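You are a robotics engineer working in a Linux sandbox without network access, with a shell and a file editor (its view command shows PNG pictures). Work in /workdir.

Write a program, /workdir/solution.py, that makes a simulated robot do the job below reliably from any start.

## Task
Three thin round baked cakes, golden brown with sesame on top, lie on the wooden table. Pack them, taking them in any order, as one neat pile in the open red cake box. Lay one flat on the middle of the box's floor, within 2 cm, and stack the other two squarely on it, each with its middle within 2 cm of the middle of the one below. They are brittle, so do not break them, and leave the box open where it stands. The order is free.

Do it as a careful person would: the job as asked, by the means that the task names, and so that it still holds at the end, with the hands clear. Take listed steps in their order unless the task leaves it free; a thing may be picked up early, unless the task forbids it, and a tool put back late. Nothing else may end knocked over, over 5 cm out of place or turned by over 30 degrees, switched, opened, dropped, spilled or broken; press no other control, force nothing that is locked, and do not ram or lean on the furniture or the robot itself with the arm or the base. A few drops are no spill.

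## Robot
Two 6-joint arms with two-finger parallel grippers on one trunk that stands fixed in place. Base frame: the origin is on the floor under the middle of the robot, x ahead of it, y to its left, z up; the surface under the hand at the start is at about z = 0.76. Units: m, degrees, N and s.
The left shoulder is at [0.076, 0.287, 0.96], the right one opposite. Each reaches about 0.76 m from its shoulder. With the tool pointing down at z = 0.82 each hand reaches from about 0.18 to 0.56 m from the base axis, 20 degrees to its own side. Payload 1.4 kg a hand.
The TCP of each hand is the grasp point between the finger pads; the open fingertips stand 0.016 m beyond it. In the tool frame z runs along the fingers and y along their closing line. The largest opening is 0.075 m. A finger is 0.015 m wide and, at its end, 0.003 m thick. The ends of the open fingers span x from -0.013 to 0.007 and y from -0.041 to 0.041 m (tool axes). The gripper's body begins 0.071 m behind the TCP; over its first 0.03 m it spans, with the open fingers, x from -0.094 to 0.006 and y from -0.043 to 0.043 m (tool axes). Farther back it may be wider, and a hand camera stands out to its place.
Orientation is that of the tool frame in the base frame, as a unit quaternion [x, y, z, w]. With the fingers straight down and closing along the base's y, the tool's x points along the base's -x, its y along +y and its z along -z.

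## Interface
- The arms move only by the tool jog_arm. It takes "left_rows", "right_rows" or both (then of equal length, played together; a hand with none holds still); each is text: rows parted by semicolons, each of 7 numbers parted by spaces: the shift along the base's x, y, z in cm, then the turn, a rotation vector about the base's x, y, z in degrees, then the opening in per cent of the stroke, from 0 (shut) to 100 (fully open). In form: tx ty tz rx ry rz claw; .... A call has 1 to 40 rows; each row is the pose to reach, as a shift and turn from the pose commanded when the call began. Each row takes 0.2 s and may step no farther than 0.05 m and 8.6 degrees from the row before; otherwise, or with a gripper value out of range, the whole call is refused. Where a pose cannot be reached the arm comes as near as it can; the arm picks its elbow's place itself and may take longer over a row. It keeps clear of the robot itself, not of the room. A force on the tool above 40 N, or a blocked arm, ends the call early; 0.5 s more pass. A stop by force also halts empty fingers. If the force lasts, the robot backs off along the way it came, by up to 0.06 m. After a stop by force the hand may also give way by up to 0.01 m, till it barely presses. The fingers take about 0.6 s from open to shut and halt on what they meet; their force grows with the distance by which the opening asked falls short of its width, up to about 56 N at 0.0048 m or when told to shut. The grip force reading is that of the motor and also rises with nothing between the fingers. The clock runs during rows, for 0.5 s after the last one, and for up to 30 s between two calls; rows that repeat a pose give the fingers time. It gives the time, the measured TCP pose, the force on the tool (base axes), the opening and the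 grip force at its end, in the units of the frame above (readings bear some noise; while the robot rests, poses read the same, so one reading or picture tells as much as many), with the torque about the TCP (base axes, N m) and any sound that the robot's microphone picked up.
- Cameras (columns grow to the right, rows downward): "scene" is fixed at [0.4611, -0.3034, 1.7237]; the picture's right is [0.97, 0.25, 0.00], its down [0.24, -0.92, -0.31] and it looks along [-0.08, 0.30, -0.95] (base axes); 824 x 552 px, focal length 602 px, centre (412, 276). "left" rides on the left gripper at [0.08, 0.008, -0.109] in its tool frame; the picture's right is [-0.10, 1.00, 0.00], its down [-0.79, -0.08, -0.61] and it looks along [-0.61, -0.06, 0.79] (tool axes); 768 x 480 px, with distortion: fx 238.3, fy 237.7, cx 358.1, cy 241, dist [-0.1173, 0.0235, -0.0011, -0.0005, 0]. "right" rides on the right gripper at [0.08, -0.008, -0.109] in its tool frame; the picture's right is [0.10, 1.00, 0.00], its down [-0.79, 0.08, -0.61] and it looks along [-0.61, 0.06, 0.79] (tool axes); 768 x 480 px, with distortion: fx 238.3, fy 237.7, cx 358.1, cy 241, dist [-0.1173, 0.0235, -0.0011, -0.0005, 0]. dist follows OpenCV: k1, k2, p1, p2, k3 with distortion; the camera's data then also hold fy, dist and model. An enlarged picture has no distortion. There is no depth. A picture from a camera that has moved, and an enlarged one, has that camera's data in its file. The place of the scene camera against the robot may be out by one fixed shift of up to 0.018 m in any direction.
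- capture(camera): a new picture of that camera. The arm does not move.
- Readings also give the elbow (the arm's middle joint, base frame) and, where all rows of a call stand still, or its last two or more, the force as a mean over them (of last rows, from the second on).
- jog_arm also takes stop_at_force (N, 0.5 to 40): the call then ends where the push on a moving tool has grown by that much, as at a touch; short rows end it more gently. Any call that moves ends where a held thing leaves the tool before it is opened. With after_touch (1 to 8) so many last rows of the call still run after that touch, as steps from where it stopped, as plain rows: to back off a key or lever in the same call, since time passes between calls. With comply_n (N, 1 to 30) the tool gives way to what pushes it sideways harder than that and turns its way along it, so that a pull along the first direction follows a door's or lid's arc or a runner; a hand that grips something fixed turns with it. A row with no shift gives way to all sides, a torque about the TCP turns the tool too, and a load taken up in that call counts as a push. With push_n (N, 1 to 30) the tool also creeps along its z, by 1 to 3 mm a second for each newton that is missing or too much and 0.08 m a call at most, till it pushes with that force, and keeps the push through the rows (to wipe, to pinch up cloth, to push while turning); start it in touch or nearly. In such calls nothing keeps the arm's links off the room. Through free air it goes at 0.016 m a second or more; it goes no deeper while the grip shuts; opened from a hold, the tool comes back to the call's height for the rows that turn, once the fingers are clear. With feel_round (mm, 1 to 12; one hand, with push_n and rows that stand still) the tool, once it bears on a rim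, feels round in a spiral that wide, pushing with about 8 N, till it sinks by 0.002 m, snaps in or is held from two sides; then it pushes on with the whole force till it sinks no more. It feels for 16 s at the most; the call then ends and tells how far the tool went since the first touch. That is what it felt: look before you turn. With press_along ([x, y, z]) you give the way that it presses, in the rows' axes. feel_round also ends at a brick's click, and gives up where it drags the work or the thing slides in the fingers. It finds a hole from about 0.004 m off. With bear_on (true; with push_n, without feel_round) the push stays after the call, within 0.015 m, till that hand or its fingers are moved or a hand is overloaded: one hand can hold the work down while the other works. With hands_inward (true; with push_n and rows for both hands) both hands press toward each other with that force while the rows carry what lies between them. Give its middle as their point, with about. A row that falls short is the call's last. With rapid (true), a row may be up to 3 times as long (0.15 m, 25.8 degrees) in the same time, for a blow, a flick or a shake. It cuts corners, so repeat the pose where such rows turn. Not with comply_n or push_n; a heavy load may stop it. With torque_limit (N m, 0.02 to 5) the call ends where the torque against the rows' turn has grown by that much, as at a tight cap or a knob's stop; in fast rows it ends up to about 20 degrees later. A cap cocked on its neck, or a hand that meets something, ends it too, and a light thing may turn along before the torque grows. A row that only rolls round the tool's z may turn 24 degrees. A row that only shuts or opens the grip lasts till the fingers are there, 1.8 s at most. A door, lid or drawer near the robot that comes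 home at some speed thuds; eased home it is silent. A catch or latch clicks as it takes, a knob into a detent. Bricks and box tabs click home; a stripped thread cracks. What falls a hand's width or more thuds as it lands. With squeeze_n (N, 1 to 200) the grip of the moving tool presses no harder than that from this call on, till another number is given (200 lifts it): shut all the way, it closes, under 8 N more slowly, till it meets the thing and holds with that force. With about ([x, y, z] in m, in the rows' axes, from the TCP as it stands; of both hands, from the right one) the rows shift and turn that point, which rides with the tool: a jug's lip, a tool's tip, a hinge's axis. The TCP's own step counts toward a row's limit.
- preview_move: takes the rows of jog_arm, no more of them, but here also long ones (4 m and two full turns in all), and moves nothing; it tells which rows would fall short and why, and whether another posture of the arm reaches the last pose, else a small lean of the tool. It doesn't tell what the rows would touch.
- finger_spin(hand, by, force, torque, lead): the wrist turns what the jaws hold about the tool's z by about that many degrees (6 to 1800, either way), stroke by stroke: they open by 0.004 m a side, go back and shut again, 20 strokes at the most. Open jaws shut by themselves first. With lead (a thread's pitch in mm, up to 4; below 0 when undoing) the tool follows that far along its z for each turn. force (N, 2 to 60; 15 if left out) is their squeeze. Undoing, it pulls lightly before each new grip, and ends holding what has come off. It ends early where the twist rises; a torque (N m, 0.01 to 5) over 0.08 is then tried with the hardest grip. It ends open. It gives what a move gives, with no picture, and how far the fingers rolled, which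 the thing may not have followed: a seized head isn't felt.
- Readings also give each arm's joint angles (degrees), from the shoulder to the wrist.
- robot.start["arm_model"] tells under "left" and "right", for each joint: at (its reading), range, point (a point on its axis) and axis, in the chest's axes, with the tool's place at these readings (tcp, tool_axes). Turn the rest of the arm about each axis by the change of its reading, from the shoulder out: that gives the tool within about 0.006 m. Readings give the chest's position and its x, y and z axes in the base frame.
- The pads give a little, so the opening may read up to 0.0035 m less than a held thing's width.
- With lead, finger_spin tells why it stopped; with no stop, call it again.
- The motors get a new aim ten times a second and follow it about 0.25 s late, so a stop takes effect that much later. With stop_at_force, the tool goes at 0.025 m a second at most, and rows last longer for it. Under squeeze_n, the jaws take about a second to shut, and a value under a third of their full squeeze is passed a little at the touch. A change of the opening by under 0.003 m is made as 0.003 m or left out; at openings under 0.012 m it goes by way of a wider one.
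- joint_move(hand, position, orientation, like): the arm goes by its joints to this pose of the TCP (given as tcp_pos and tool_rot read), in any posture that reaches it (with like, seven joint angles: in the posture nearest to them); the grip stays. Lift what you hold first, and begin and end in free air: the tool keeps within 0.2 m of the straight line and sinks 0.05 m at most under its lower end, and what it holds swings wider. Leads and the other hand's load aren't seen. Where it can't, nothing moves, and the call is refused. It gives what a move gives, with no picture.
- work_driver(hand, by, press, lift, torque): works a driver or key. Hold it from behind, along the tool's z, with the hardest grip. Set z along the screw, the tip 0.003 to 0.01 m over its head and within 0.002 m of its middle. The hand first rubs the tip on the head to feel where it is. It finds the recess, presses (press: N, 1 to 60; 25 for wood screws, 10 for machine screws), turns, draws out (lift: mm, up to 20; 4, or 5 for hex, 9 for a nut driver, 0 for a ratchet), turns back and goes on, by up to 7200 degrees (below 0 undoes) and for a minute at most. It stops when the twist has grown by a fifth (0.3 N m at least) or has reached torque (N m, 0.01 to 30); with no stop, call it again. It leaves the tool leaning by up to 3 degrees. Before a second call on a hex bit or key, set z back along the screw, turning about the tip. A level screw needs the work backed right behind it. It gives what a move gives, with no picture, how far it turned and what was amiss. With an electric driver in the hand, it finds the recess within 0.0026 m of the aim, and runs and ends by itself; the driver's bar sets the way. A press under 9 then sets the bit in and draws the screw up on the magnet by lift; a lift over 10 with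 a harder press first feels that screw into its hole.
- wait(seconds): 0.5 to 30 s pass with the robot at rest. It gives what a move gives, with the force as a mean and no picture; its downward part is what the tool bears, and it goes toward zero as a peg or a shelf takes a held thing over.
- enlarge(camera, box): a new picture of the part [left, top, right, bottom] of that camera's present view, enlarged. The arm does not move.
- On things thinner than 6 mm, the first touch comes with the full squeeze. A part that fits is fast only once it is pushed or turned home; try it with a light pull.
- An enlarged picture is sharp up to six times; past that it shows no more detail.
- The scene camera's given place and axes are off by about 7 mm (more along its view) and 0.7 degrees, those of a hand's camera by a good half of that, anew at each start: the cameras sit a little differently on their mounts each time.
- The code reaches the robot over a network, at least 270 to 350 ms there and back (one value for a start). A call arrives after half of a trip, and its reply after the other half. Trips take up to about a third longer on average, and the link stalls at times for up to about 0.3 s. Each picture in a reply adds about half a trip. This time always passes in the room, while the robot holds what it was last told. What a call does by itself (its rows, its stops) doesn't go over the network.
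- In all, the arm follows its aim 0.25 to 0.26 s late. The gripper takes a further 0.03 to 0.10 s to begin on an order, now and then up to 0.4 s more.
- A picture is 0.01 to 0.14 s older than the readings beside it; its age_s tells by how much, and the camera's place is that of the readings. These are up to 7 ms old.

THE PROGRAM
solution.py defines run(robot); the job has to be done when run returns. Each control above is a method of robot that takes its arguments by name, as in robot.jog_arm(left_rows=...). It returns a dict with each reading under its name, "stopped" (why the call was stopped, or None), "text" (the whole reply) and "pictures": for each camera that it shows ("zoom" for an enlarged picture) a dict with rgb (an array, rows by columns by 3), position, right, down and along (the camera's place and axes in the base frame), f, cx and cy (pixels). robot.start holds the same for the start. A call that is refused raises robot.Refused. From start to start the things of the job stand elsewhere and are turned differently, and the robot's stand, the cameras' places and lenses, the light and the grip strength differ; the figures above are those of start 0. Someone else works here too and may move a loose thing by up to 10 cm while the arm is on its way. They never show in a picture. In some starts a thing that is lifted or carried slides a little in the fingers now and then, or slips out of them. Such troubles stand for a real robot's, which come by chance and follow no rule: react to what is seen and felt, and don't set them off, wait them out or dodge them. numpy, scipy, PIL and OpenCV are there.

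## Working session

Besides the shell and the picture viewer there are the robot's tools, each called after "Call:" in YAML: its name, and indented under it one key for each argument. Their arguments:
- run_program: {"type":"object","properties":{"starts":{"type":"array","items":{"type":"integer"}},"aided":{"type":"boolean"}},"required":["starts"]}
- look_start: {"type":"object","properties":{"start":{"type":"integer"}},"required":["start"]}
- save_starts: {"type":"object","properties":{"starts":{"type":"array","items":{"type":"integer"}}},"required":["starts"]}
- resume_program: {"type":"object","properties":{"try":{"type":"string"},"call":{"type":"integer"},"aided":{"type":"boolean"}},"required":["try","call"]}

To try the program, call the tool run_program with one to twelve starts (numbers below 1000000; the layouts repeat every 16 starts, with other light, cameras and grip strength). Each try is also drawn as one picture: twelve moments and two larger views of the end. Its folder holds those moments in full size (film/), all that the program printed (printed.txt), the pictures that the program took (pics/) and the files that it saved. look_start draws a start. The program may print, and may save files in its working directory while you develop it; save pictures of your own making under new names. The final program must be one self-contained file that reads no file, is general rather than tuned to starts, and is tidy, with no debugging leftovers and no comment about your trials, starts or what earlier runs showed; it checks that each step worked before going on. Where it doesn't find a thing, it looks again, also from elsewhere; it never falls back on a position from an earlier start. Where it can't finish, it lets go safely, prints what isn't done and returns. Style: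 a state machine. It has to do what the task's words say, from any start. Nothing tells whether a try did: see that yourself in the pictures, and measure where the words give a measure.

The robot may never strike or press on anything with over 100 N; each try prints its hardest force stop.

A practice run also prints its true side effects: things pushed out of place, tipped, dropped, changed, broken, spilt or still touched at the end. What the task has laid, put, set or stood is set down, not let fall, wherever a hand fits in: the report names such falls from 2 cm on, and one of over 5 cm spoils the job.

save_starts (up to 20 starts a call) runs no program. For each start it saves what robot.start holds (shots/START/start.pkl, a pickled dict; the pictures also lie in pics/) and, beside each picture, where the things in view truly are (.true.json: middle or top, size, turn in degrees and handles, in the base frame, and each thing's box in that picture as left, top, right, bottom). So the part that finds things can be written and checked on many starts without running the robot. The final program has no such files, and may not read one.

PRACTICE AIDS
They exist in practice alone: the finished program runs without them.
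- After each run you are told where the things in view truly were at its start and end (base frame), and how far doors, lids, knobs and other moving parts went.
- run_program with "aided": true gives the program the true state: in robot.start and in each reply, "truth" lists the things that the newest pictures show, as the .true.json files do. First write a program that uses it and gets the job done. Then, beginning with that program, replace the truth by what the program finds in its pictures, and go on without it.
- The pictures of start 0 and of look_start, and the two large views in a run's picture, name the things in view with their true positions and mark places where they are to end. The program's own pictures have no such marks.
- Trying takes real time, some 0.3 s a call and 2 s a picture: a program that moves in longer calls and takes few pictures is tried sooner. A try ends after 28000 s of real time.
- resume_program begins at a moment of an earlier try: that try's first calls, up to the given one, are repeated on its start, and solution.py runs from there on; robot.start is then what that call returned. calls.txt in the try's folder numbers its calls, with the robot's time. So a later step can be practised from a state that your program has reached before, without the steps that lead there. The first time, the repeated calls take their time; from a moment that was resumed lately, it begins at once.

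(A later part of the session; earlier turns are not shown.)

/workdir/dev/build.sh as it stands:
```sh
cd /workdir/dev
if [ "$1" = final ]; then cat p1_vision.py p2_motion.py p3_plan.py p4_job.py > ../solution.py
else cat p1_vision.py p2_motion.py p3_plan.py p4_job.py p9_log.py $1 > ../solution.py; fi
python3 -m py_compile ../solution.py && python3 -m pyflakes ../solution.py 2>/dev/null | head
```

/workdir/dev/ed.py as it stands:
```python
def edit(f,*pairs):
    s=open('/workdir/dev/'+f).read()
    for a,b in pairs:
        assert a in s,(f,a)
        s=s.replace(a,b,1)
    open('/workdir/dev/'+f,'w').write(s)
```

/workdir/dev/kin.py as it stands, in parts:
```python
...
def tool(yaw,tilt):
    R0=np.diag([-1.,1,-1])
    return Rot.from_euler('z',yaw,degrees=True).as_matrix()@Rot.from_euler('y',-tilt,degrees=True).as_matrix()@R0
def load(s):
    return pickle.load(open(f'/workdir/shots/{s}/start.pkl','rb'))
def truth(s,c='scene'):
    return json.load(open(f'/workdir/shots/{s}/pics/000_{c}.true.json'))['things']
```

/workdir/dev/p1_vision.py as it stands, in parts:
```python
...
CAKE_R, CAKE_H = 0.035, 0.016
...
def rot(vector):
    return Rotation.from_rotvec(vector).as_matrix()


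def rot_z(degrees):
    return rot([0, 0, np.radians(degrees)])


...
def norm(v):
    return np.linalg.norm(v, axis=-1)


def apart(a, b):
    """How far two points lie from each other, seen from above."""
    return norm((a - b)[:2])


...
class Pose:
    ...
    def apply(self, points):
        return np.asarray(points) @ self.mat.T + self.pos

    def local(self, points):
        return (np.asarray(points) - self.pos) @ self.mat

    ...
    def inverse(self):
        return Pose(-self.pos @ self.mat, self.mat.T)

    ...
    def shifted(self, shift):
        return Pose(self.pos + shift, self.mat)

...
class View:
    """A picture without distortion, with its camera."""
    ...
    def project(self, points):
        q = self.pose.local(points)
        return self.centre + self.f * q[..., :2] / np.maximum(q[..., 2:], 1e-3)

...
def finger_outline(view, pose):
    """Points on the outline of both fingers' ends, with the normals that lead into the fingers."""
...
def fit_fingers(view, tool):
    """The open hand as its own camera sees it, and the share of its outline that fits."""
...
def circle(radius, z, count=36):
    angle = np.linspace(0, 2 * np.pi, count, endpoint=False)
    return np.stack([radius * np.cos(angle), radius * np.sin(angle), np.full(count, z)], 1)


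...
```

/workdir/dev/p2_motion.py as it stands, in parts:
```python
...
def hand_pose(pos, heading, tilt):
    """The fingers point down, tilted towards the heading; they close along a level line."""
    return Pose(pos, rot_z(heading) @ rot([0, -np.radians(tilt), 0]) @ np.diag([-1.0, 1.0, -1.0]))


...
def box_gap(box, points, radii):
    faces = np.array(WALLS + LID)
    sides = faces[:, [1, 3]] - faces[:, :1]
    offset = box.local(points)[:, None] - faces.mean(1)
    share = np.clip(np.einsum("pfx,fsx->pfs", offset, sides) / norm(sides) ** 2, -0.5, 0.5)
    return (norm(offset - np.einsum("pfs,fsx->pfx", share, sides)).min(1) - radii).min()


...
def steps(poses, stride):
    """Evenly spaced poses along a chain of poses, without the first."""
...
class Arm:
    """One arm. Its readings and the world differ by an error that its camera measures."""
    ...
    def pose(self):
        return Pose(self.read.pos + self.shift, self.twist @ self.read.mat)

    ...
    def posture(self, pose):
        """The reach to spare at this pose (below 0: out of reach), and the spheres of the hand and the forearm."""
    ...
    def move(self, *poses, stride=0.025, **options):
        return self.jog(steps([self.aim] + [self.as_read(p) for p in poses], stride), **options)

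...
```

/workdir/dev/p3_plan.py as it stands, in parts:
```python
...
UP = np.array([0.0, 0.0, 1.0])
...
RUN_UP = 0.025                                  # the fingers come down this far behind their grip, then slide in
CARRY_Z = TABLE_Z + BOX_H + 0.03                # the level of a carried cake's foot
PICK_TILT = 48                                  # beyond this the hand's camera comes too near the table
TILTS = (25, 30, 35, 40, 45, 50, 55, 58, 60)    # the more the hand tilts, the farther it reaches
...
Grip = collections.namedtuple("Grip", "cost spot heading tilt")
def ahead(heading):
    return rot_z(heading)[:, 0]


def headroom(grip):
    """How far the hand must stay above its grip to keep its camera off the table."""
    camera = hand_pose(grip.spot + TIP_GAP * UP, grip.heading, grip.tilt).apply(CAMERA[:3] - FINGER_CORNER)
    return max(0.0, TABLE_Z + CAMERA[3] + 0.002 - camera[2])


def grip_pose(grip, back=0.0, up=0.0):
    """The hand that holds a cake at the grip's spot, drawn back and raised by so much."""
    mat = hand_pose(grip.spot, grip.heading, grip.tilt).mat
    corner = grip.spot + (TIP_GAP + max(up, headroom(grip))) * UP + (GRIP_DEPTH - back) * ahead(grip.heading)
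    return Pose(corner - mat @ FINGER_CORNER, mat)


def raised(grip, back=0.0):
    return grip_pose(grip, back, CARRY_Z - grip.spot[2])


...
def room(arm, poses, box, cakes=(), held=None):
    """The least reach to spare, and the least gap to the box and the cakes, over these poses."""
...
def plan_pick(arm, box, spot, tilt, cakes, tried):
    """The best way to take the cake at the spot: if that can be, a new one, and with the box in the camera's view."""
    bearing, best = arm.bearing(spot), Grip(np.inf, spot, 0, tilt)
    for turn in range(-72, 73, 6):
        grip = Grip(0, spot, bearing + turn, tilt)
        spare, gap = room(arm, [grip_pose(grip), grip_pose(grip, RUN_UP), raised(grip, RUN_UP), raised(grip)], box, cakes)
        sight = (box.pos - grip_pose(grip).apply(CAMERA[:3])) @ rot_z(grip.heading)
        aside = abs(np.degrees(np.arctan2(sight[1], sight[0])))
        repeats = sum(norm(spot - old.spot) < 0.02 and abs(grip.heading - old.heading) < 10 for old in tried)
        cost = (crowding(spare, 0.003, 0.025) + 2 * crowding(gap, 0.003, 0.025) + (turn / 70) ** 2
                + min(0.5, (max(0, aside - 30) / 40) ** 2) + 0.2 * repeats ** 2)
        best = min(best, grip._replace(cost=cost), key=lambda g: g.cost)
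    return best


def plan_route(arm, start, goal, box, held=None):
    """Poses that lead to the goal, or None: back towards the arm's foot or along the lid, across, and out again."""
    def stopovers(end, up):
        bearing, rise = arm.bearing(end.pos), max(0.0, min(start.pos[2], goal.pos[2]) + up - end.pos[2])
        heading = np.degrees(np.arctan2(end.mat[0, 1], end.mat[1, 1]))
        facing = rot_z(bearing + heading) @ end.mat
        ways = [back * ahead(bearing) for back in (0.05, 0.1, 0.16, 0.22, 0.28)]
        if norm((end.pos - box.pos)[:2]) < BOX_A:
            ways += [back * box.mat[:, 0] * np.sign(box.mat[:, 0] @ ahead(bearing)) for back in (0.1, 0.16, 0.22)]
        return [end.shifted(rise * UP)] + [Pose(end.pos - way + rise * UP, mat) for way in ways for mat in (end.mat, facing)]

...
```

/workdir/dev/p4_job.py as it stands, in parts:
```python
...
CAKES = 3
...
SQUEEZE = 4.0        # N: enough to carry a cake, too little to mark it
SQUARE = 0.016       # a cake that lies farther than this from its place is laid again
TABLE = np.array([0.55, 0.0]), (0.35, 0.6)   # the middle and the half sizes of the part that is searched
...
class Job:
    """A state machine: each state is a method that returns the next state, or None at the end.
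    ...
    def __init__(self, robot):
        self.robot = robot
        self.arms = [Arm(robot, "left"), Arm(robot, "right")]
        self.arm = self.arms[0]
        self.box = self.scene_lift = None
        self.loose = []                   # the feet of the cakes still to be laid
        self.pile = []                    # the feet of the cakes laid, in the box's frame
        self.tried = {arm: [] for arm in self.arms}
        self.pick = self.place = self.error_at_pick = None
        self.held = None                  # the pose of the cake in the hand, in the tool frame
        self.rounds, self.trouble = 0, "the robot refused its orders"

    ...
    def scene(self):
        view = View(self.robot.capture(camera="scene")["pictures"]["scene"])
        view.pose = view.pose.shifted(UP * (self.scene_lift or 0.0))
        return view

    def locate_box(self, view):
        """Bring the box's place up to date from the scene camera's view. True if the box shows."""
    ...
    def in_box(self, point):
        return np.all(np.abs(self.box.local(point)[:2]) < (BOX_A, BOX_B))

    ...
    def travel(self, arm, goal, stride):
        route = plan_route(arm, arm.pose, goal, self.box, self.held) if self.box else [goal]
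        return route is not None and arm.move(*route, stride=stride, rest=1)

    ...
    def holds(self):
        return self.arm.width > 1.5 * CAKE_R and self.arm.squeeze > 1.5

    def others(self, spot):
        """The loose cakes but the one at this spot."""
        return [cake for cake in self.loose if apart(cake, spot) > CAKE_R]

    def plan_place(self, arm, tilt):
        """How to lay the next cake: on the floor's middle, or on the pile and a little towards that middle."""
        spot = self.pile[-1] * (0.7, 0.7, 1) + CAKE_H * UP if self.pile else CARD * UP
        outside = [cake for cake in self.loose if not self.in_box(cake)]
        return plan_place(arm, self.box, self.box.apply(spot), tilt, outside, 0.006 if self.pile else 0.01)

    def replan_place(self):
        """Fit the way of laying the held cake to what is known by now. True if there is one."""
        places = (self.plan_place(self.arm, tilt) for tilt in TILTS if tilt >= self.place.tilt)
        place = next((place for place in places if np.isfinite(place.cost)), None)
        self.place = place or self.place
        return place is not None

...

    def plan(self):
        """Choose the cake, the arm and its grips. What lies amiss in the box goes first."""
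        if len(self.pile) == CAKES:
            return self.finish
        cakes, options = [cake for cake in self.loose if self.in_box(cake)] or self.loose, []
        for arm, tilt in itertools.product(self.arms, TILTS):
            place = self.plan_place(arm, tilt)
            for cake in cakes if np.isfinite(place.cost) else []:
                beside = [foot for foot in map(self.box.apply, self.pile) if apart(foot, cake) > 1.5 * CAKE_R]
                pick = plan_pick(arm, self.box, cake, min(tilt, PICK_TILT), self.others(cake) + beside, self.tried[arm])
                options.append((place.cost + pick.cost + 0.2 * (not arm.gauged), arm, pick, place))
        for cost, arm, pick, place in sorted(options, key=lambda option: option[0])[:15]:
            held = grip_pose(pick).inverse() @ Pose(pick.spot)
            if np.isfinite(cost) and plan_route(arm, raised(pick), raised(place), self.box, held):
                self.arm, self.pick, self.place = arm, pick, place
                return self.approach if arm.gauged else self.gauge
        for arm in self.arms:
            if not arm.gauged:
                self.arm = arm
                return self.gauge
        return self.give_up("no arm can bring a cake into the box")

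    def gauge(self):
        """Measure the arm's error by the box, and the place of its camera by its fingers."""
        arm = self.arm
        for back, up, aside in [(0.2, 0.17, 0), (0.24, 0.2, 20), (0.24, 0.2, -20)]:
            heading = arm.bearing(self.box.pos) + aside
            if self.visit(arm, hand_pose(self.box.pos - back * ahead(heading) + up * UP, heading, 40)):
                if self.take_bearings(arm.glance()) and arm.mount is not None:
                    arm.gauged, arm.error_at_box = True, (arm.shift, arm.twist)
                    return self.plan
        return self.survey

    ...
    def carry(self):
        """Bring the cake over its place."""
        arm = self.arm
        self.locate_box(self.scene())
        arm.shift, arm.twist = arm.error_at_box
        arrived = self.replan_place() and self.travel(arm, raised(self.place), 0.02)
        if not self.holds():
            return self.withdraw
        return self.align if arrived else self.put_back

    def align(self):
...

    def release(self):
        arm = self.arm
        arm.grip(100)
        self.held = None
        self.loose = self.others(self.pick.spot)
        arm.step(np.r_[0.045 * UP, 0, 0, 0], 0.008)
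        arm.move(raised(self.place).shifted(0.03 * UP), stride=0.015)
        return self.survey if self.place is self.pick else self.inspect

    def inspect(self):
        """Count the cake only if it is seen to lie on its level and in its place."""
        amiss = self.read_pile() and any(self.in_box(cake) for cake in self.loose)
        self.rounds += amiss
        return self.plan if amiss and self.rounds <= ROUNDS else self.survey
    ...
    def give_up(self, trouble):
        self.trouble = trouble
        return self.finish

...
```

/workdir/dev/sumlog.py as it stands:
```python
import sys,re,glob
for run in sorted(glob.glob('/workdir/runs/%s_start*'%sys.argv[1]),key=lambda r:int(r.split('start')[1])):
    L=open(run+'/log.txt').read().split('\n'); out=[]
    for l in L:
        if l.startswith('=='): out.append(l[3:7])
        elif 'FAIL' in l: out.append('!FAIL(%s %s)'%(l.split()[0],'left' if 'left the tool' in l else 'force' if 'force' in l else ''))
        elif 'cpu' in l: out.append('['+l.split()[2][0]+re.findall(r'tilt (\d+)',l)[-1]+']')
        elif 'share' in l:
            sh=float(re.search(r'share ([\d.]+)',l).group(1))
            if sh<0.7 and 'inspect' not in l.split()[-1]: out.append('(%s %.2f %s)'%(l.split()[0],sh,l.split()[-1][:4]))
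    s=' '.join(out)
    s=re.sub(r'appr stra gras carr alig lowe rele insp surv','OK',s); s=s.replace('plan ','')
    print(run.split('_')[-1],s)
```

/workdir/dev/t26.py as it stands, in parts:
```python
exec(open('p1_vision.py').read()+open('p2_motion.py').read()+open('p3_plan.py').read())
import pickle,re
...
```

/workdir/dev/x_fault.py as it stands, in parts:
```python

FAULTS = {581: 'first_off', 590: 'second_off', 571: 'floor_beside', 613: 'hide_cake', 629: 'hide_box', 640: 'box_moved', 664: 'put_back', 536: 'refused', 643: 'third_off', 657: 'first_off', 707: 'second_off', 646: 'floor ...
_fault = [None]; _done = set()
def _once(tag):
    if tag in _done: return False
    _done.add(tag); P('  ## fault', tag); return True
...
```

```bash
cd /workdir/dev && python3 - <<'E'
from ed import edit
edit('p4_job.py',
("SQUARE = 0.016 ","SQUARE = 0.018 "),
('''                pick = plan_pick(arm, self.box, cake, min(tilt, PICK_TILT), self.others(cake) + beside, self.tried[arm])
''','''                pick_tilt = tilt if self.in_box(cake) else min(tilt, PICK_TILT)
                pick = plan_pick(arm, self.box, cake, pick_tilt, self.others(cake) + beside, self.tried[arm])
'''))
edit('p3_plan.py',
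('''    for turn in range(-72, 73, 6):
        grip = Grip(0, spot, bearing + turn, tilt)
''','''    for turn in range(-72, 73, 6) if headroom(best) < 0.003 else []:
        grip = Grip(0, spot, bearing + turn, tilt)
'''),
("# beyond this the hand's camera comes too near the table","# beyond this the hand's camera comes near the table"))
E
cat > t27.py <<'E'
import sys,time
exec(''.join(open(f).read() for f in('p1_vision.py','p2_motion.py','p3_plan.py','p4_job.py')))
from kin import load,truth
np.set_printoptions(precision=3,suppress=True,linewidth=200)
class R: pass
rng=np.random.default_rng(int(sys.argv[1])); n=bad=0; t00=time.time()
while time.time()-t00<float(sys.argv[2]):
    s=n%16; r=R(); r.start=load(s); tr=truth(s); b=[t for t in tr if t['name']=='cake box' and 'top' in t][0]
    box=Pose([*b['top'][:2],.76],rot_z(b['yaw'])); cakes=[np.array([*t['centre'][:2],.76]) for t in tr if t['name']=='baked cake']
    job=Job(r); job.box=box
    for a in job.arms: a.shift=rng.normal(0,1,3)*(.015,.012,.008)+(-.004,0,-.008); a.twist=rot(np.radians(rng.normal(0,1,3)*(3,3,2)+(0,2.5,0))); a.gauged=True
    while True:
        d=rng.uniform(.05,.1)*ahead(rng.uniform(0,360)); k=rng.integers(3)
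        cs=[c+d*(i==k) for i,c in enumerate(cakes)]
        if all(c[0]>0.29 for c in cs) and all(norm(a-b)>.074 for a,b in itertools.combinations(cs,2)) and all(box_gap(box,np.array([c+(0,0,.008)]),0)>.039 and not job.in_box(c) for c in cs): break
    job.loose=cs; out=[]; t0=time.time()
    for level in range(3):
        if job.plan()!=job.approach: out.append('NONE %s'%[c[:2] for c in job.loose]); bad+=1; break
        arm=job.arm; home=hand_pose([0.27,arm.sign*0.52,1.0],arm.sign*40,15); why=''
        if not plan_route(arm,home,raised(job.pick,RUN_UP),box): why+='A'
        if not plan_route(arm,raised(job.place).shifted(.03*UP),home,box): why+='H'
        gp=room(arm,[grip_pose(job.pick)],box,job.others(job.pick.spot))[1]
        out.append('%s%d/%.1f+%.1f%s'%(arm.side[0],job.place.tilt,job.pick.cost,job.place.cost,why)); job.loose=job.others(job.pick.spot); job.pile.append(box.local(job.place.spot))
        if job.pick.cost>1.5 or job.place.cost>2.5: out[-1]+='*'
    n+=1
    if any(x in ''.join(out) for x in('NONE','A','H','*')): print(s,out,'%.0fs'%(time.time()-t0),flush=True)
print(bad,'of',n)
E
(OMP_NUM_THREADS=1 python3 t27.py 1 520 > /tmp/f1.txt 2>&1 &) ; OMP_NUM_THREADS=1 python3 t27.py 2 530 > /tmp/f2.txt 2>&1; sleep 10; cut -c1-170 /tmp/f1.txt /tmp/f2.txt
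```

```text
14 ['l30/0.0+0.0', 'l40/0.5+0.0', 'l50/2.6+0.2*'] 7s
2 ['l60/0.0+4.1*', 'l60/0.0+2.8*', 'l60/0.8+2.4'] 3s
7 ['l60/0.0+3.4*', 'l60/0.1+1.8', 'l60/0.2+1.3'] 2s
1 ['l50/0.0+0.2', 'l50/0.1+0.2', 'r40/0.0+2.9*'] 5s
6 ['l50/0.0+0.2A', 'l45/0.1+0.2A', 'l45/0.5+0.2'] 5s
14 ['l30/0.0+0.0', 'l45/0.5+0.1', 'NONE [array([ 0.412, -0.059])]'] 6s
1 of 108
6 ['l55/0.0+0.5A', 'l55/0.1+0.4', 'l55/0.4+0.4'] 4s
2 ['l55/0.0+2.5*', 'r60/0.0+1.5', 'r60/0.1+1.2'] 3s
14 ['l30/0.0+0.0', 'l50/0.3+0.2', 'l40/0.7+0.0A'] 8s
0 of 111
```

```bash
cd /workdir/dev && python3 - <<'E'
from ed import edit
s=open('p4_job.py').read()
a=s.index("    def plan(self):"); b=s.index("    def gauge(self):")
s=s[:a]+'''    def plan(self):
        """Choose the cake, the arm and its grips. What lies amiss in the box goes first."""
        if len(self.pile) == CAKES:
            return self.finish
        if self.choose(self.plan_place):
            return self.approach if self.arm.gauged else self.gauge
        for arm in self.arms:
            if not arm.gauged:
                self.arm = arm
                return self.gauge
        return self.approach if self.choose(self.plan_relay) else self.give_up("no arm can bring a cake into the box")

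'''+s[b:]
s=s.replace('''    def replan_place(self):''','''    def plan_relay(self, arm, tilt):
        """How to lay a cake, for the other arm, where one lay that has been packed."""
        places = [plan_place(arm, self.box, spot, tilt, self.loose, 0.0) for spot in self.cleared
                  if tilt < PICK_TILT and all(apart(spot, cake) > 3 * CAKE_R for cake in self.loose)]
        return min(places, key=lambda place: place.cost, default=Grip(np.inf, None, 0, tilt))

    def choose(self, way_to_lay):
        """Settle on the best arm, cake and grips for laying a cake that way. True if there are any."""
        cakes, options = [cake for cake in self.loose if self.in_box(cake)] or self.loose, []
        for arm, tilt in itertools.product(self.arms, TILTS):
            place = way_to_lay(arm, tilt)
            for cake in cakes if np.isfinite(place.cost) else []:
                beside = [foot for foot in map(self.box.apply, self.pile) if apart(foot, cake) > 1.5 * CAKE_R]
                pick_tilt = tilt if self.in_box(cake) else min(tilt, PICK_TILT)
                pick = plan_pick(arm, self.box, cake, pick_tilt, self.others(cake) + beside, self.tried[arm])
                options.append((place.cost + pick.cost + 0.2 * (not arm.gauged), arm, pick, place))
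        for cost, arm, pick, place in sorted(options, key=lambda option: option[0])[:15]:
            held = grip_pose(pick).inverse() @ Pose(pick.spot)
            if (np.isfinite(cost) and plan_route(arm, arm.pose, raised(pick, RUN_UP), self.box)
                    and plan_route(arm, raised(pick), raised(place), self.box, held)):
                self.arm, self.pick, self.place = arm, pick, place
                return True
        return False

    def replan_place(self):''')
open('p4_job.py','w').write(s)
edit('p4_job.py',
('''        self.tried = {arm''','''        self.cleared = []                 # where on the table they lay
        self.tried = {arm'''),
('''        self.locate_box(self.scene())
        arm.shift, arm.twist = arm.error_at_box
        arrived = self.replan_place() and self.travel(arm, raised(self.place), 0.02)
        if not self.holds():
            return self.withdraw
        return self.align if arrived else self.put_back
''','''        packing = self.in_box(self.place.spot)
        self.locate_box(self.scene())
        if packing:
            arm.shift, arm.twist = arm.error_at_box
        arrived = (not packing or self.replan_place()) and self.travel(arm, raised(self.place), 0.02)
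        if not self.holds():
            return self.withdraw
        if not arrived:
            return self.put_back
        return self.align if packing else self.lower
'''),
('''        arm.move(raised(self.place).shifted(0.03 * UP), stride=0.015)
        return self.survey if self.place is self.pick else self.inspect
''','''        arm.move(raised(self.place).shifted(0.03 * UP), stride=0.015)
        if not self.in_box(self.place.spot):
            return self.survey
        if not self.in_box(self.pick.spot):
            self.cleared.append(self.pick.spot)
        return self.inspect
'''),
('''    def release(self):
''','''    def release(self):
        """Open the fingers and rise straight up."""
'''))
E
cat > t28.py <<'E'
exec(''.join(open(f).read() for f in('p1_vision.py','p2_motion.py','p3_plan.py','p4_job.py')))
from kin import load,truth
np.set_printoptions(precision=3,suppress=True,linewidth=200)
class R: pass
rng=np.random.default_rng(3); r=R(); r.start=load(6); arm=Arm(r,'left'); box=Pose([.657,-.033,.76],rot_z(149)); home=hand_pose([0.27,0.52,1.0],40,15); bad=0
for it in range(150):
    arm.shift=rng.normal(0,1,3)*(.015,.012,.008)+(-.004,0,-.008); arm.twist=rot(np.radians(rng.normal(0,1,3)*(3,3,2)+(0,2.5,0)))
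    spot=np.array([rng.uniform(.29,.42),rng.uniform(-.25,.3),.76]); pk=plan_pick(arm,box,spot,rng.choice([30,48]),[],[])
    if not np.isfinite(pk.cost): continue
    if not plan_route(arm,home,raised(pk,RUN_UP),box):
        bad+=1; print(spot[:2],'hd %.0f'%pk.heading,pk.tilt,arm.shift,[round(1000*arm.posture(p)[0]) for p in steps([home,raised(pk,RUN_UP)],.04)])
print(bad)
E
python3 t28.py
```

```text
[0.318 0.05 ] hd -55 48 [-0.004 -0.004 -0.022] [35, 43, 44, 20, 0, -13, -17, -10, 7, 16, 33, 51]
[ 0.354 -0.016] hd -48 48 [ 0.018 -0.008 -0.017] [28, 35, 42, 22, 1, -14, -22, -19, -7, 12, 10, 16, 30, 46]
2
```

```bash
cd /workdir/dev && python3 - <<'E'
from ed import edit
edit('p3_plan.py',("for back in (0.05, 0.1, 0.16, 0.22, 0.28)]","for back in (-0.08, 0.05, 0.1, 0.16, 0.22, 0.28)]"),
('"""Poses that lead to the goal, or None: back towards the arm\'s foot or along the lid, across, and out again."""',
 '"""Poses that lead to the goal round the lid and the robot\'s trunk, by a stopover near each end. Or None."""'))
edit('x_fault.py',("FAULTS = {","FAULTS = {674: 'relay', "),("536: 'refused'","536: 'relay'"),("646: 'floor_beside'","646: 'first_off'"))
open('x_fault.py','a').write('''_choose0 = Job.choose
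def _choose(self, way):
    if _fault[0] == 'relay' and len(self.pile) == 2 and way == self.plan_place and 'relay' not in _done: return False
    if way == self.plan_relay: _once('relay')
    return _choose0(self, way)
Job.choose = _choose
''')
E
python3 t28.py; sh build.sh x_fault.py
```

```text
0
```

Call:
run_program:
  starts: [6,7,13,14,2]
  aided: true

```text
start 6: the program ran to its end; ended at 218 s after 124 calls; force stops 0; side effects: none; picture: runs/018_start6/film.png
truly, at the start (base frame, m): baked cake middle [0.376, 0.104, 0.768], turned 130.0 degrees; cake box top [0.657, -0.033, 0.761], turned 149.0 degrees; baked cake middle [0.344, -0.097, 0.768], turned -26.0 degrees; baked cake middle [0.342, -0.228, 0.768], turned 96.0 degrees; cake box lid middle [0.606, -0.117, 0.903], turned to 98.1 degrees (shut 0.0, open 105.0); cake box middle [0.657, -0.033, 0.785], turned 149.0 degrees
truly, at the end (base frame, m): baked cake middle [0.647, -0.035, 0.77], turned 138.0 degrees; cake box top [0.657, -0.033, 0.761], turned 149.0 degrees; baked cake middle [0.651, -0.034, 0.786], turned -11.0 degrees; baked cake middle [0.652, -0.033, 0.801], turned 104.0 degrees
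truly, parts that move: cake box lid turns from 0 (shut) to 105 (open) degrees: 98.1 at the start, 98.1 to 98.1 on the way, 98.1 at the end

start 7: the program ran to its end; ended at 138 s after 70 calls; force stops 0; side effects: none; picture: runs/018_start7/film.png
truly, at the start (base frame, m): baked cake middle [0.354, 0.097, 0.768], turned -91.0 degrees; cake box top [0.707, 0.018, 0.761], turned 173.0 degrees; baked cake middle [0.328, -0.035, 0.768], turned -9.0 degrees; baked cake middle [0.374, -0.135, 0.768], turned 131.0 degrees; cake box lid middle [0.696, -0.08, 0.903], turned to 98.1 degrees (shut 0.0, open 105.0)
truly, at the end (base frame, m): baked cake middle [0.709, 0.02, 0.77], turned -72.0 degrees; cake box top [0.707, 0.018, 0.761], turned 173.0 degrees; baked cake middle [0.727, 0.005, 0.786], turned 11.0 degrees; baked cake middle [0.374, -0.135, 0.768], turned 131.0 degrees
truly, parts that move: cake box lid turns from 0 (shut) to 105 (open) degrees: 98.1 at the start, 98 to 98.1 on the way, 98.1 at the end
Not done: no arm can bring a cake into the box. 1 of 3 cakes lie squarely in the pile.

start 13: the program ran to its end; ended at 211 s after 122 calls; force stops 0; side effects: none; picture: runs/018_start13/film.png
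truly, at the start (base frame, m): baked cake middle [0.4, 0.175, 0.768], turned 33.0 degrees; cake box top [0.646, 0.024, 0.761], turned 14.0 degrees; baked cake middle [0.393, 0.066, 0.768], turned 25.0 degrees; baked cake middle [0.356, -0.311, 0.768], turned 131.0 degrees; cake box lid middle [0.622, 0.119, 0.903], turned to 98.1 degrees (shut 0.0, open 105.0); cake box middle [0.646, 0.024, 0.785], turned 14.0 degrees
truly, at the end (base frame, m): baked cake middle [0.654, 0.028, 0.77], turned -13.0 degrees; cake box top [0.646, 0.024, 0.761], turned 14.0 degrees; baked cake middle [0.648, 0.024, 0.786], turned 36.0 degrees; baked cake middle [0.655, 0.026, 0.801], turned 124.0 degrees
truly, parts that move: cake box lid turns from 0 (shut) to 105 (open) degrees: 98.1 at the start, 98.1 to 98.1 on the way, 98.1 at the end

start 14: the program ran to its end; ended at 235 s after 127 calls; force stops 0; side effects: none; picture: runs/018_start14/film.png
truly, at the start (base frame, m): baked cake middle [0.334, 0.16, 0.768], turned -28.0 degrees; cake box top [0.536, 0.009, 0.761], turned 146.0 degrees; baked cake middle [0.336, -0.057, 0.768], turned 114.0 degrees; baked cake middle [0.389, -0.212, 0.768], turned -169.0 degrees; cake box lid middle [0.481, -0.072, 0.903], turned to 98.1 degrees (shut 0.0, open 105.0); cake box middle [0.536, 0.009, 0.785], turned 146.0 degrees
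truly, at the end (base frame, m): baked cake middle [0.536, 0.008, 0.77], turned -24.0 degrees; cake box top [0.536, 0.009, 0.761], turned 146.0 degrees; baked cake middle [0.537, 0.008, 0.786], turned -149.0 degrees; baked cake middle [0.541, 0.005, 0.801], turned 141.0 degrees
truly, parts that move: cake box lid turns from 0 (shut) to 105 (open) degrees: 98.1 at the start, 98.1 to 98.1 on the way, 98.1 at the end

start 2: the program ran to its end; ended at 210 s after 115 calls; force stops 0; side effects: none; picture: runs/018_start2/film.png
truly, at the start (base frame, m): baked cake middle [0.347, 0.149, 0.768], turned -70.0 degrees; cake box top [0.674, 0.049, 0.761], turned 31.0 degrees; baked cake middle [0.421, -0.018, 0.768], turned 135.0 degrees; baked cake middle [0.435, -0.217, 0.768], turned -112.0 degrees; cake box lid middle [0.623, 0.132, 0.903], turned to 98.1 degrees (shut 0.0, open 105.0); cake box middle [0.674, 0.049, 0.785], turned 31.0 degrees
truly, at the end (base frame, m): baked cake middle [0.675, 0.054, 0.77], turned -96.0 degrees; cake box top [0.674, 0.049, 0.761], turned 31.0 degrees; baked cake middle [0.678, 0.054, 0.786], turned 127.0 degrees; baked cake middle [0.681, 0.058, 0.801], turned -82.0 degrees
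truly, parts that move: cake box lid turns from 0 (shut) to 105 (open) degrees: 98.1 at the start, 98.1 to 98.1 on the way, 98.1 at the end
```

```bash
cd /workdir/dev && python3 sumlog.py 018 | cut -c1-420
```

```text
start2 surv [r55] gaug [r55] OK [r58] OK [l58] gaug [l25] appr stra gras carr lowe rele surv [r58] OK [r58] fini
start6 surv [l55] gaug [l50] appr stra gras carr alig lowe rele insp [l45] appr stra (cake 0.00 o014) (cake 0.00 o015) (cake 0.00 o016) gras carr alig lowe rele insp surv [l55] OK [l50] appr stra gras carr alig lowe rele insp (box 0.67 o044) surv [l50] fini
start7 surv [l58] gaug [l58] OK [l60] appr stra gras carr alig lowe rele insp [r60] gaug [r60] fini
start13 surv [r50] gaug [r50] appr stra gras carr alig lowe rele insp [r50] appr stra (cake 0.00 o014) (cake 0.00 o015) (cake 0.00 o016) gras carr alig lowe rele insp surv [r50] OK [r50] OK [r50] fini
start14 surv [l25] gaug [l25] OK [l40] OK [r40] gaug surv [r40] gaug [r35] appr stra gras carr lowe rele surv [l30] OK [l30] fini
```

```bash
cd /workdir/dev && awk '/== gauge/{n++} n>=2' ../runs/018_start14/log.txt | cut -c1-200 | head -26; echo; awk '/== carry/{n++} n==1' ../runs/018_start7/log.txt | cut -c1-190 | head -28
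```

```text
== gauge
  t125.5 r n16  at [ 350.2 -104.5  927.6] lag [-3.2 -1.4 -2.4] [-0.   0.7 -0.1] F [-1.0, -2.2, 0.7] w 0.075 0.0   
    box share 0.77 hand moves [-17.4  -2.5   0.4] [-0.9  0.7 -1.6] o023_box.jpg
    bearings True shift [-17.4  -2.5   0.4] twist [-0.9  0.7 -1.6] mount None
  t128.1 r n5  at [ 374.4 -185.4  958.2] lag [-0.9 -1.9 -1.8] [ 0.2 -0.2 -0.3] F [-2.8, -0.2, -1.9] w 0.075 0.0   
    box share 0.81 hand moves [ -9.7  -4.9 -14.4] [ 3.4 -3.7 -0.9] o024_box.jpg
    bearings True shift [-27.1  -7.4 -14. ] twist [ 2.6 -3.  -2.5] mount None
  t131.2 r n7  at [285.  -45.4 958.6] lag [-0.5  0.2 -1.4] [0.4 0.1 0.5] F [-0.5, -2.1, -1.6] w 0.075 0.1   
    box share 0.77 hand moves [ 6.5  4.8 19.4] [-2.7  3.9  1.1] o025_box.jpg
    bearings True shift [-20.5  -2.6   5.4] twist [-0.2  0.9 -1.4] mount None
== survey
  t136.1 r n15  at [ 270.4 -519.8 1001.7] lag [0.4 0.2 1.7] [-0.1 -0.2 -0.2] F [-3.2, 3.7, -2.9] w 0.075 0.0   
    found at 760.0 [(array([527. ,   8.4, 760. ]), 0.81), (array([319.5, -55.6, 759.9]), 0.86)]
   box (array([519.4,   8.5, 760. ]), 145) loose [array([319.5, -55.6, 760. ])] pile [array([-1.4,  0.5,  1. ]), array([-0.5,  0.1, 17. ])]
== plan
   cpu 0.0 right 0.51 [ 371.1 -212.3  760. ] hd -52 tilt 40 | 0.03 [520.    7.6 777. ] hd -32 tilt 40 |
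== gauge
  t141.4 r n16  at [ 349.8 -105.6  928.3] lag [-1.8 -5.2 -1.7] [-0.   0.8 -0.3] F [-0.4, -0.9, -0.2] w 0.075 0.1   
    box share 0.82 hand moves [-1.3  2.2 -6.7] [ 0.7 -1.6 -0.1] o026_box.jpg
    bearings True shift [-21.8  -0.3  -1.3] twist [ 0.5 -0.7 -1.5] mount [-2.2  5.5 -1.4]
== plan
  ## fault relay
   cpu 0.8 right 0.00 [319.5 -55.6 760. ] hd 41 tilt 35 | 0.00 [314.7 160.3 760. ] hd 59 tilt 35 |
== approach
  t144.7 r n4  at [301.6 -74.5 863.9] lag [ 2.1 -1.6  4.8] [ 0.4 -0.2 -0.2] F [3.4, 0.8, 1.6] w 0.075 0.0 true [318 -54 760]/0  
    found at 760.0 [(array([527. ,   8.4, 760. ]), 0.82)]

== carry
  t43.9 l n21  at [712.9  37.3 861.1] lag [-2.1 -1.5  4.7] [-0.2 -0.   0.1] F [-8.7, 3.5, 1.0] w 0.0673 4.6 true [718  30 843]/12  
== align
    cake [721.7  35.4 846.3] moved [-0.1 -0.1 -0.2] lean 9.2 share 0.88 ses 0.102 0.47 o007_align.jpg
    cake [721.7  35.4 846.3] moved [-0.1 -0.1 -0.2] lean 9.2 share 0.88 ses 0.102 0.47 o008_align.jpg
    box share 0.85 hand moves [-3.5 -7.1 -2.7] [-0.7 -0.3 -1. ] o009_box.jpg
    bearings True shift [14.3 13.4  0.5] twist [-4.7  0.5  2.3] mount [ 1.5 -4.8  0.2]
  t46.9 l n2  at [713.5  38.1 854.4] lag [-2.5 -2.6  0.7] [-0.2  0.5 -0.3] F [-15.1, 7.2, 0.3] w 0.0673 4.4 true [722  38 839]/11  
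    box share 0.85 hand moves [-0.1  3.8 -1.3] [-0.9 -0.4 -0.8] o010_box.jpg
    bearings True shift [14.2 17.2 -0.8] twist [-5.6  0.1  1.5] mount [ 1.5 -4.8  0.2]
   held [ 8.2  0.3 15.6] place [722.7  37.2 761. ] 58
== lower
  t49.8 l n5  at [712.2  43.5 809.3] lag [-4.3  1.7  1.1] [ 0.2  1.2 -0.4] F [-5.4, 2.9, -0.2] w 0.0673 4.4 true [723  43 795]/10  
  t51.7 l n3  at [716.   41.1 797.2] lag [-2.3  4.   3.1] [ 0.3  0.8 -0.1] F [-4.9, 2.6, 2.0] w 0.0673 4.1 true [727  42 783]/12  
  t54.2 l n6  at [716.7  37.1 785.8] lag [0.5 2.3 6.6] [ 0.3 -0.   0.1] F [1.2, -0.5, 0.9] w 0.0673 4.3 true [728  38 771]/12  
   final miss [-2.8  1.7 -0.5]
== release
  t55.9 l n1  at [716.7  37.1 785.8] lag [0.5 2.3 6.6] [ 0.3 -0.   0.1] F [-0.5, 0.9, 1.4] w 0.0751 0.0 true [729  37 762]/0  
  t58.4 l n6  at [714.8  37.5 809.6] lag [ -1.4   2.7 -14.6] [0.7 1.  0.1] F [0.3, -0.2, -2.7] w 0.0751 0.1 true [729  37 762]/0  
  t60.2 l n5  at [714.1  39.7 884.8] lag [-0.9  0.8 -1.7] [ 0.3 -0.3  0.1] F [8.1, -3.6, -0.5] w 0.0751 0.1 true [729  37 762]/0  
== inspect
    box share 0.90 hand moves [ 1.4  0.4 -3.4] [-0.2  0.2  0.4] o011_box.jpg
    bearings True shift [15.7 17.5 -4.2] twist [-5.8  0.2  1.9] mount [ 1.5 -4.8  0.2]
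    cake [727.4  38.8 762.2] moved [0.1 3.6 1.2] lean 0.1 share 0.97 ses 0.201 0.63 o012_inspect.jpg
    found at 761.0 [(array([727.3,  38.9, 762.3]), 0.99)]
   box (array([727.3,  35.2, 760. ]), 172) loose [array([348.2, -10.8, 760. ]), array([ 392.2, -111.4,  760. ])] pile [array([ 0.5, -3.6,  1. ])]
== survey
  t66.8 l n20  at [268.3 519.9 998.5] lag [-1.7 -0.1 -1.5] [0.  0.  0.2] F [-3.1, -4.3, -5.1] w 0.0751 0.0   
```

```bash
cd /workdir/dev && ls ../runs/018_start14/pics | tail -42 | head -30 | tr '\n' ' '; cat > t29.py <<'E'
exec(''.join(open(f).read() for f in('p1_vision.py','p2_motion.py')))
import json,glob,sys
from PIL import Image
from kin import load
np.set_printoptions(precision=1,suppress=True,linewidth=200)
class R: pass
def pic(f):
    d=json.load(open(f[:-4]+'.json')); d['rgb']=np.array(Image.open(f).convert('RGB')); return d
if __name__=='__main__':
    r=R(); r.start=load(14); a=Arm(r,'right'); ims=[]
    for f in sorted(glob.glob('../runs/018_start14/pics/*right.png'))[:6]:
        v=View(pic(f)); tool=v.pose@a.eye.inverse(); seen,sh=fit_fingers(v,tool); print(f,sh,1000*tool.local(seen.pos))
        im=v.rgb.astype(np.uint8).copy(); im=cv2.resize(im,None,fx=2,fy=2,interpolation=cv2.INTER_CUBIC)
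        px=v.project(seen.apply(finger_outline(v,seen)[0]))
        for u in px: cv2.circle(im,tuple(np.round(2*u+.5).astype(int).tolist()),1,(0,255,0),-1)
        c=(2*px.mean(0)).astype(int); ims.append(im[c[1]-100:c[1]+100,c[0]-220:c[0]+220])
    while len(ims)%3: ims.append(ims[0]*0)
    Image.fromarray(np.vstack([np.hstack(ims[i:i+3]) for i in range(0,len(ims),3)])).save('/tmp/m.png')
E
python3 t29.py
```

```text
091_right.json 091_right.png 094_scene.json 094_scene.png 095_right.json 095_right.png 096_zoom.json 096_zoom.png 098_zoom.json 098_zoom.png 100_zoom.json 100_zoom.png 103_zoom.json 103_zoom.png 107_scene.json 107_scene.png 118_scene.json 118_scene.png 120_scene.json 120_scene.png 121_left.json 121_left.png 122_zoom.json 122_zoom.png 124_zoom.json 124_zoom.png 126_zoom.json 126_zoom.png 132_zoom.json 132_zoom.png ../runs/018_start14/pics/000_right.png 0.5512820512820513 [-2.4  5.4 -0.5]
../runs/018_start14/pics/081_right.png 0.7564102564102564 [-2.2  5.5 -1.3]
../runs/018_start14/pics/084_right.png 0.7051282051282052 [-2.4  5.4 -1.4]
../runs/018_start14/pics/086_right.png 0.717948717948718 [-2.2  5.5 -1.4]
../runs/018_start14/pics/091_right.png 0.9102564102564102 [-2.2  5.5 -1.4]
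../runs/018_start14/pics/095_right.png 0.6794871794871795 [-2.1  5.5 -1.8]
```

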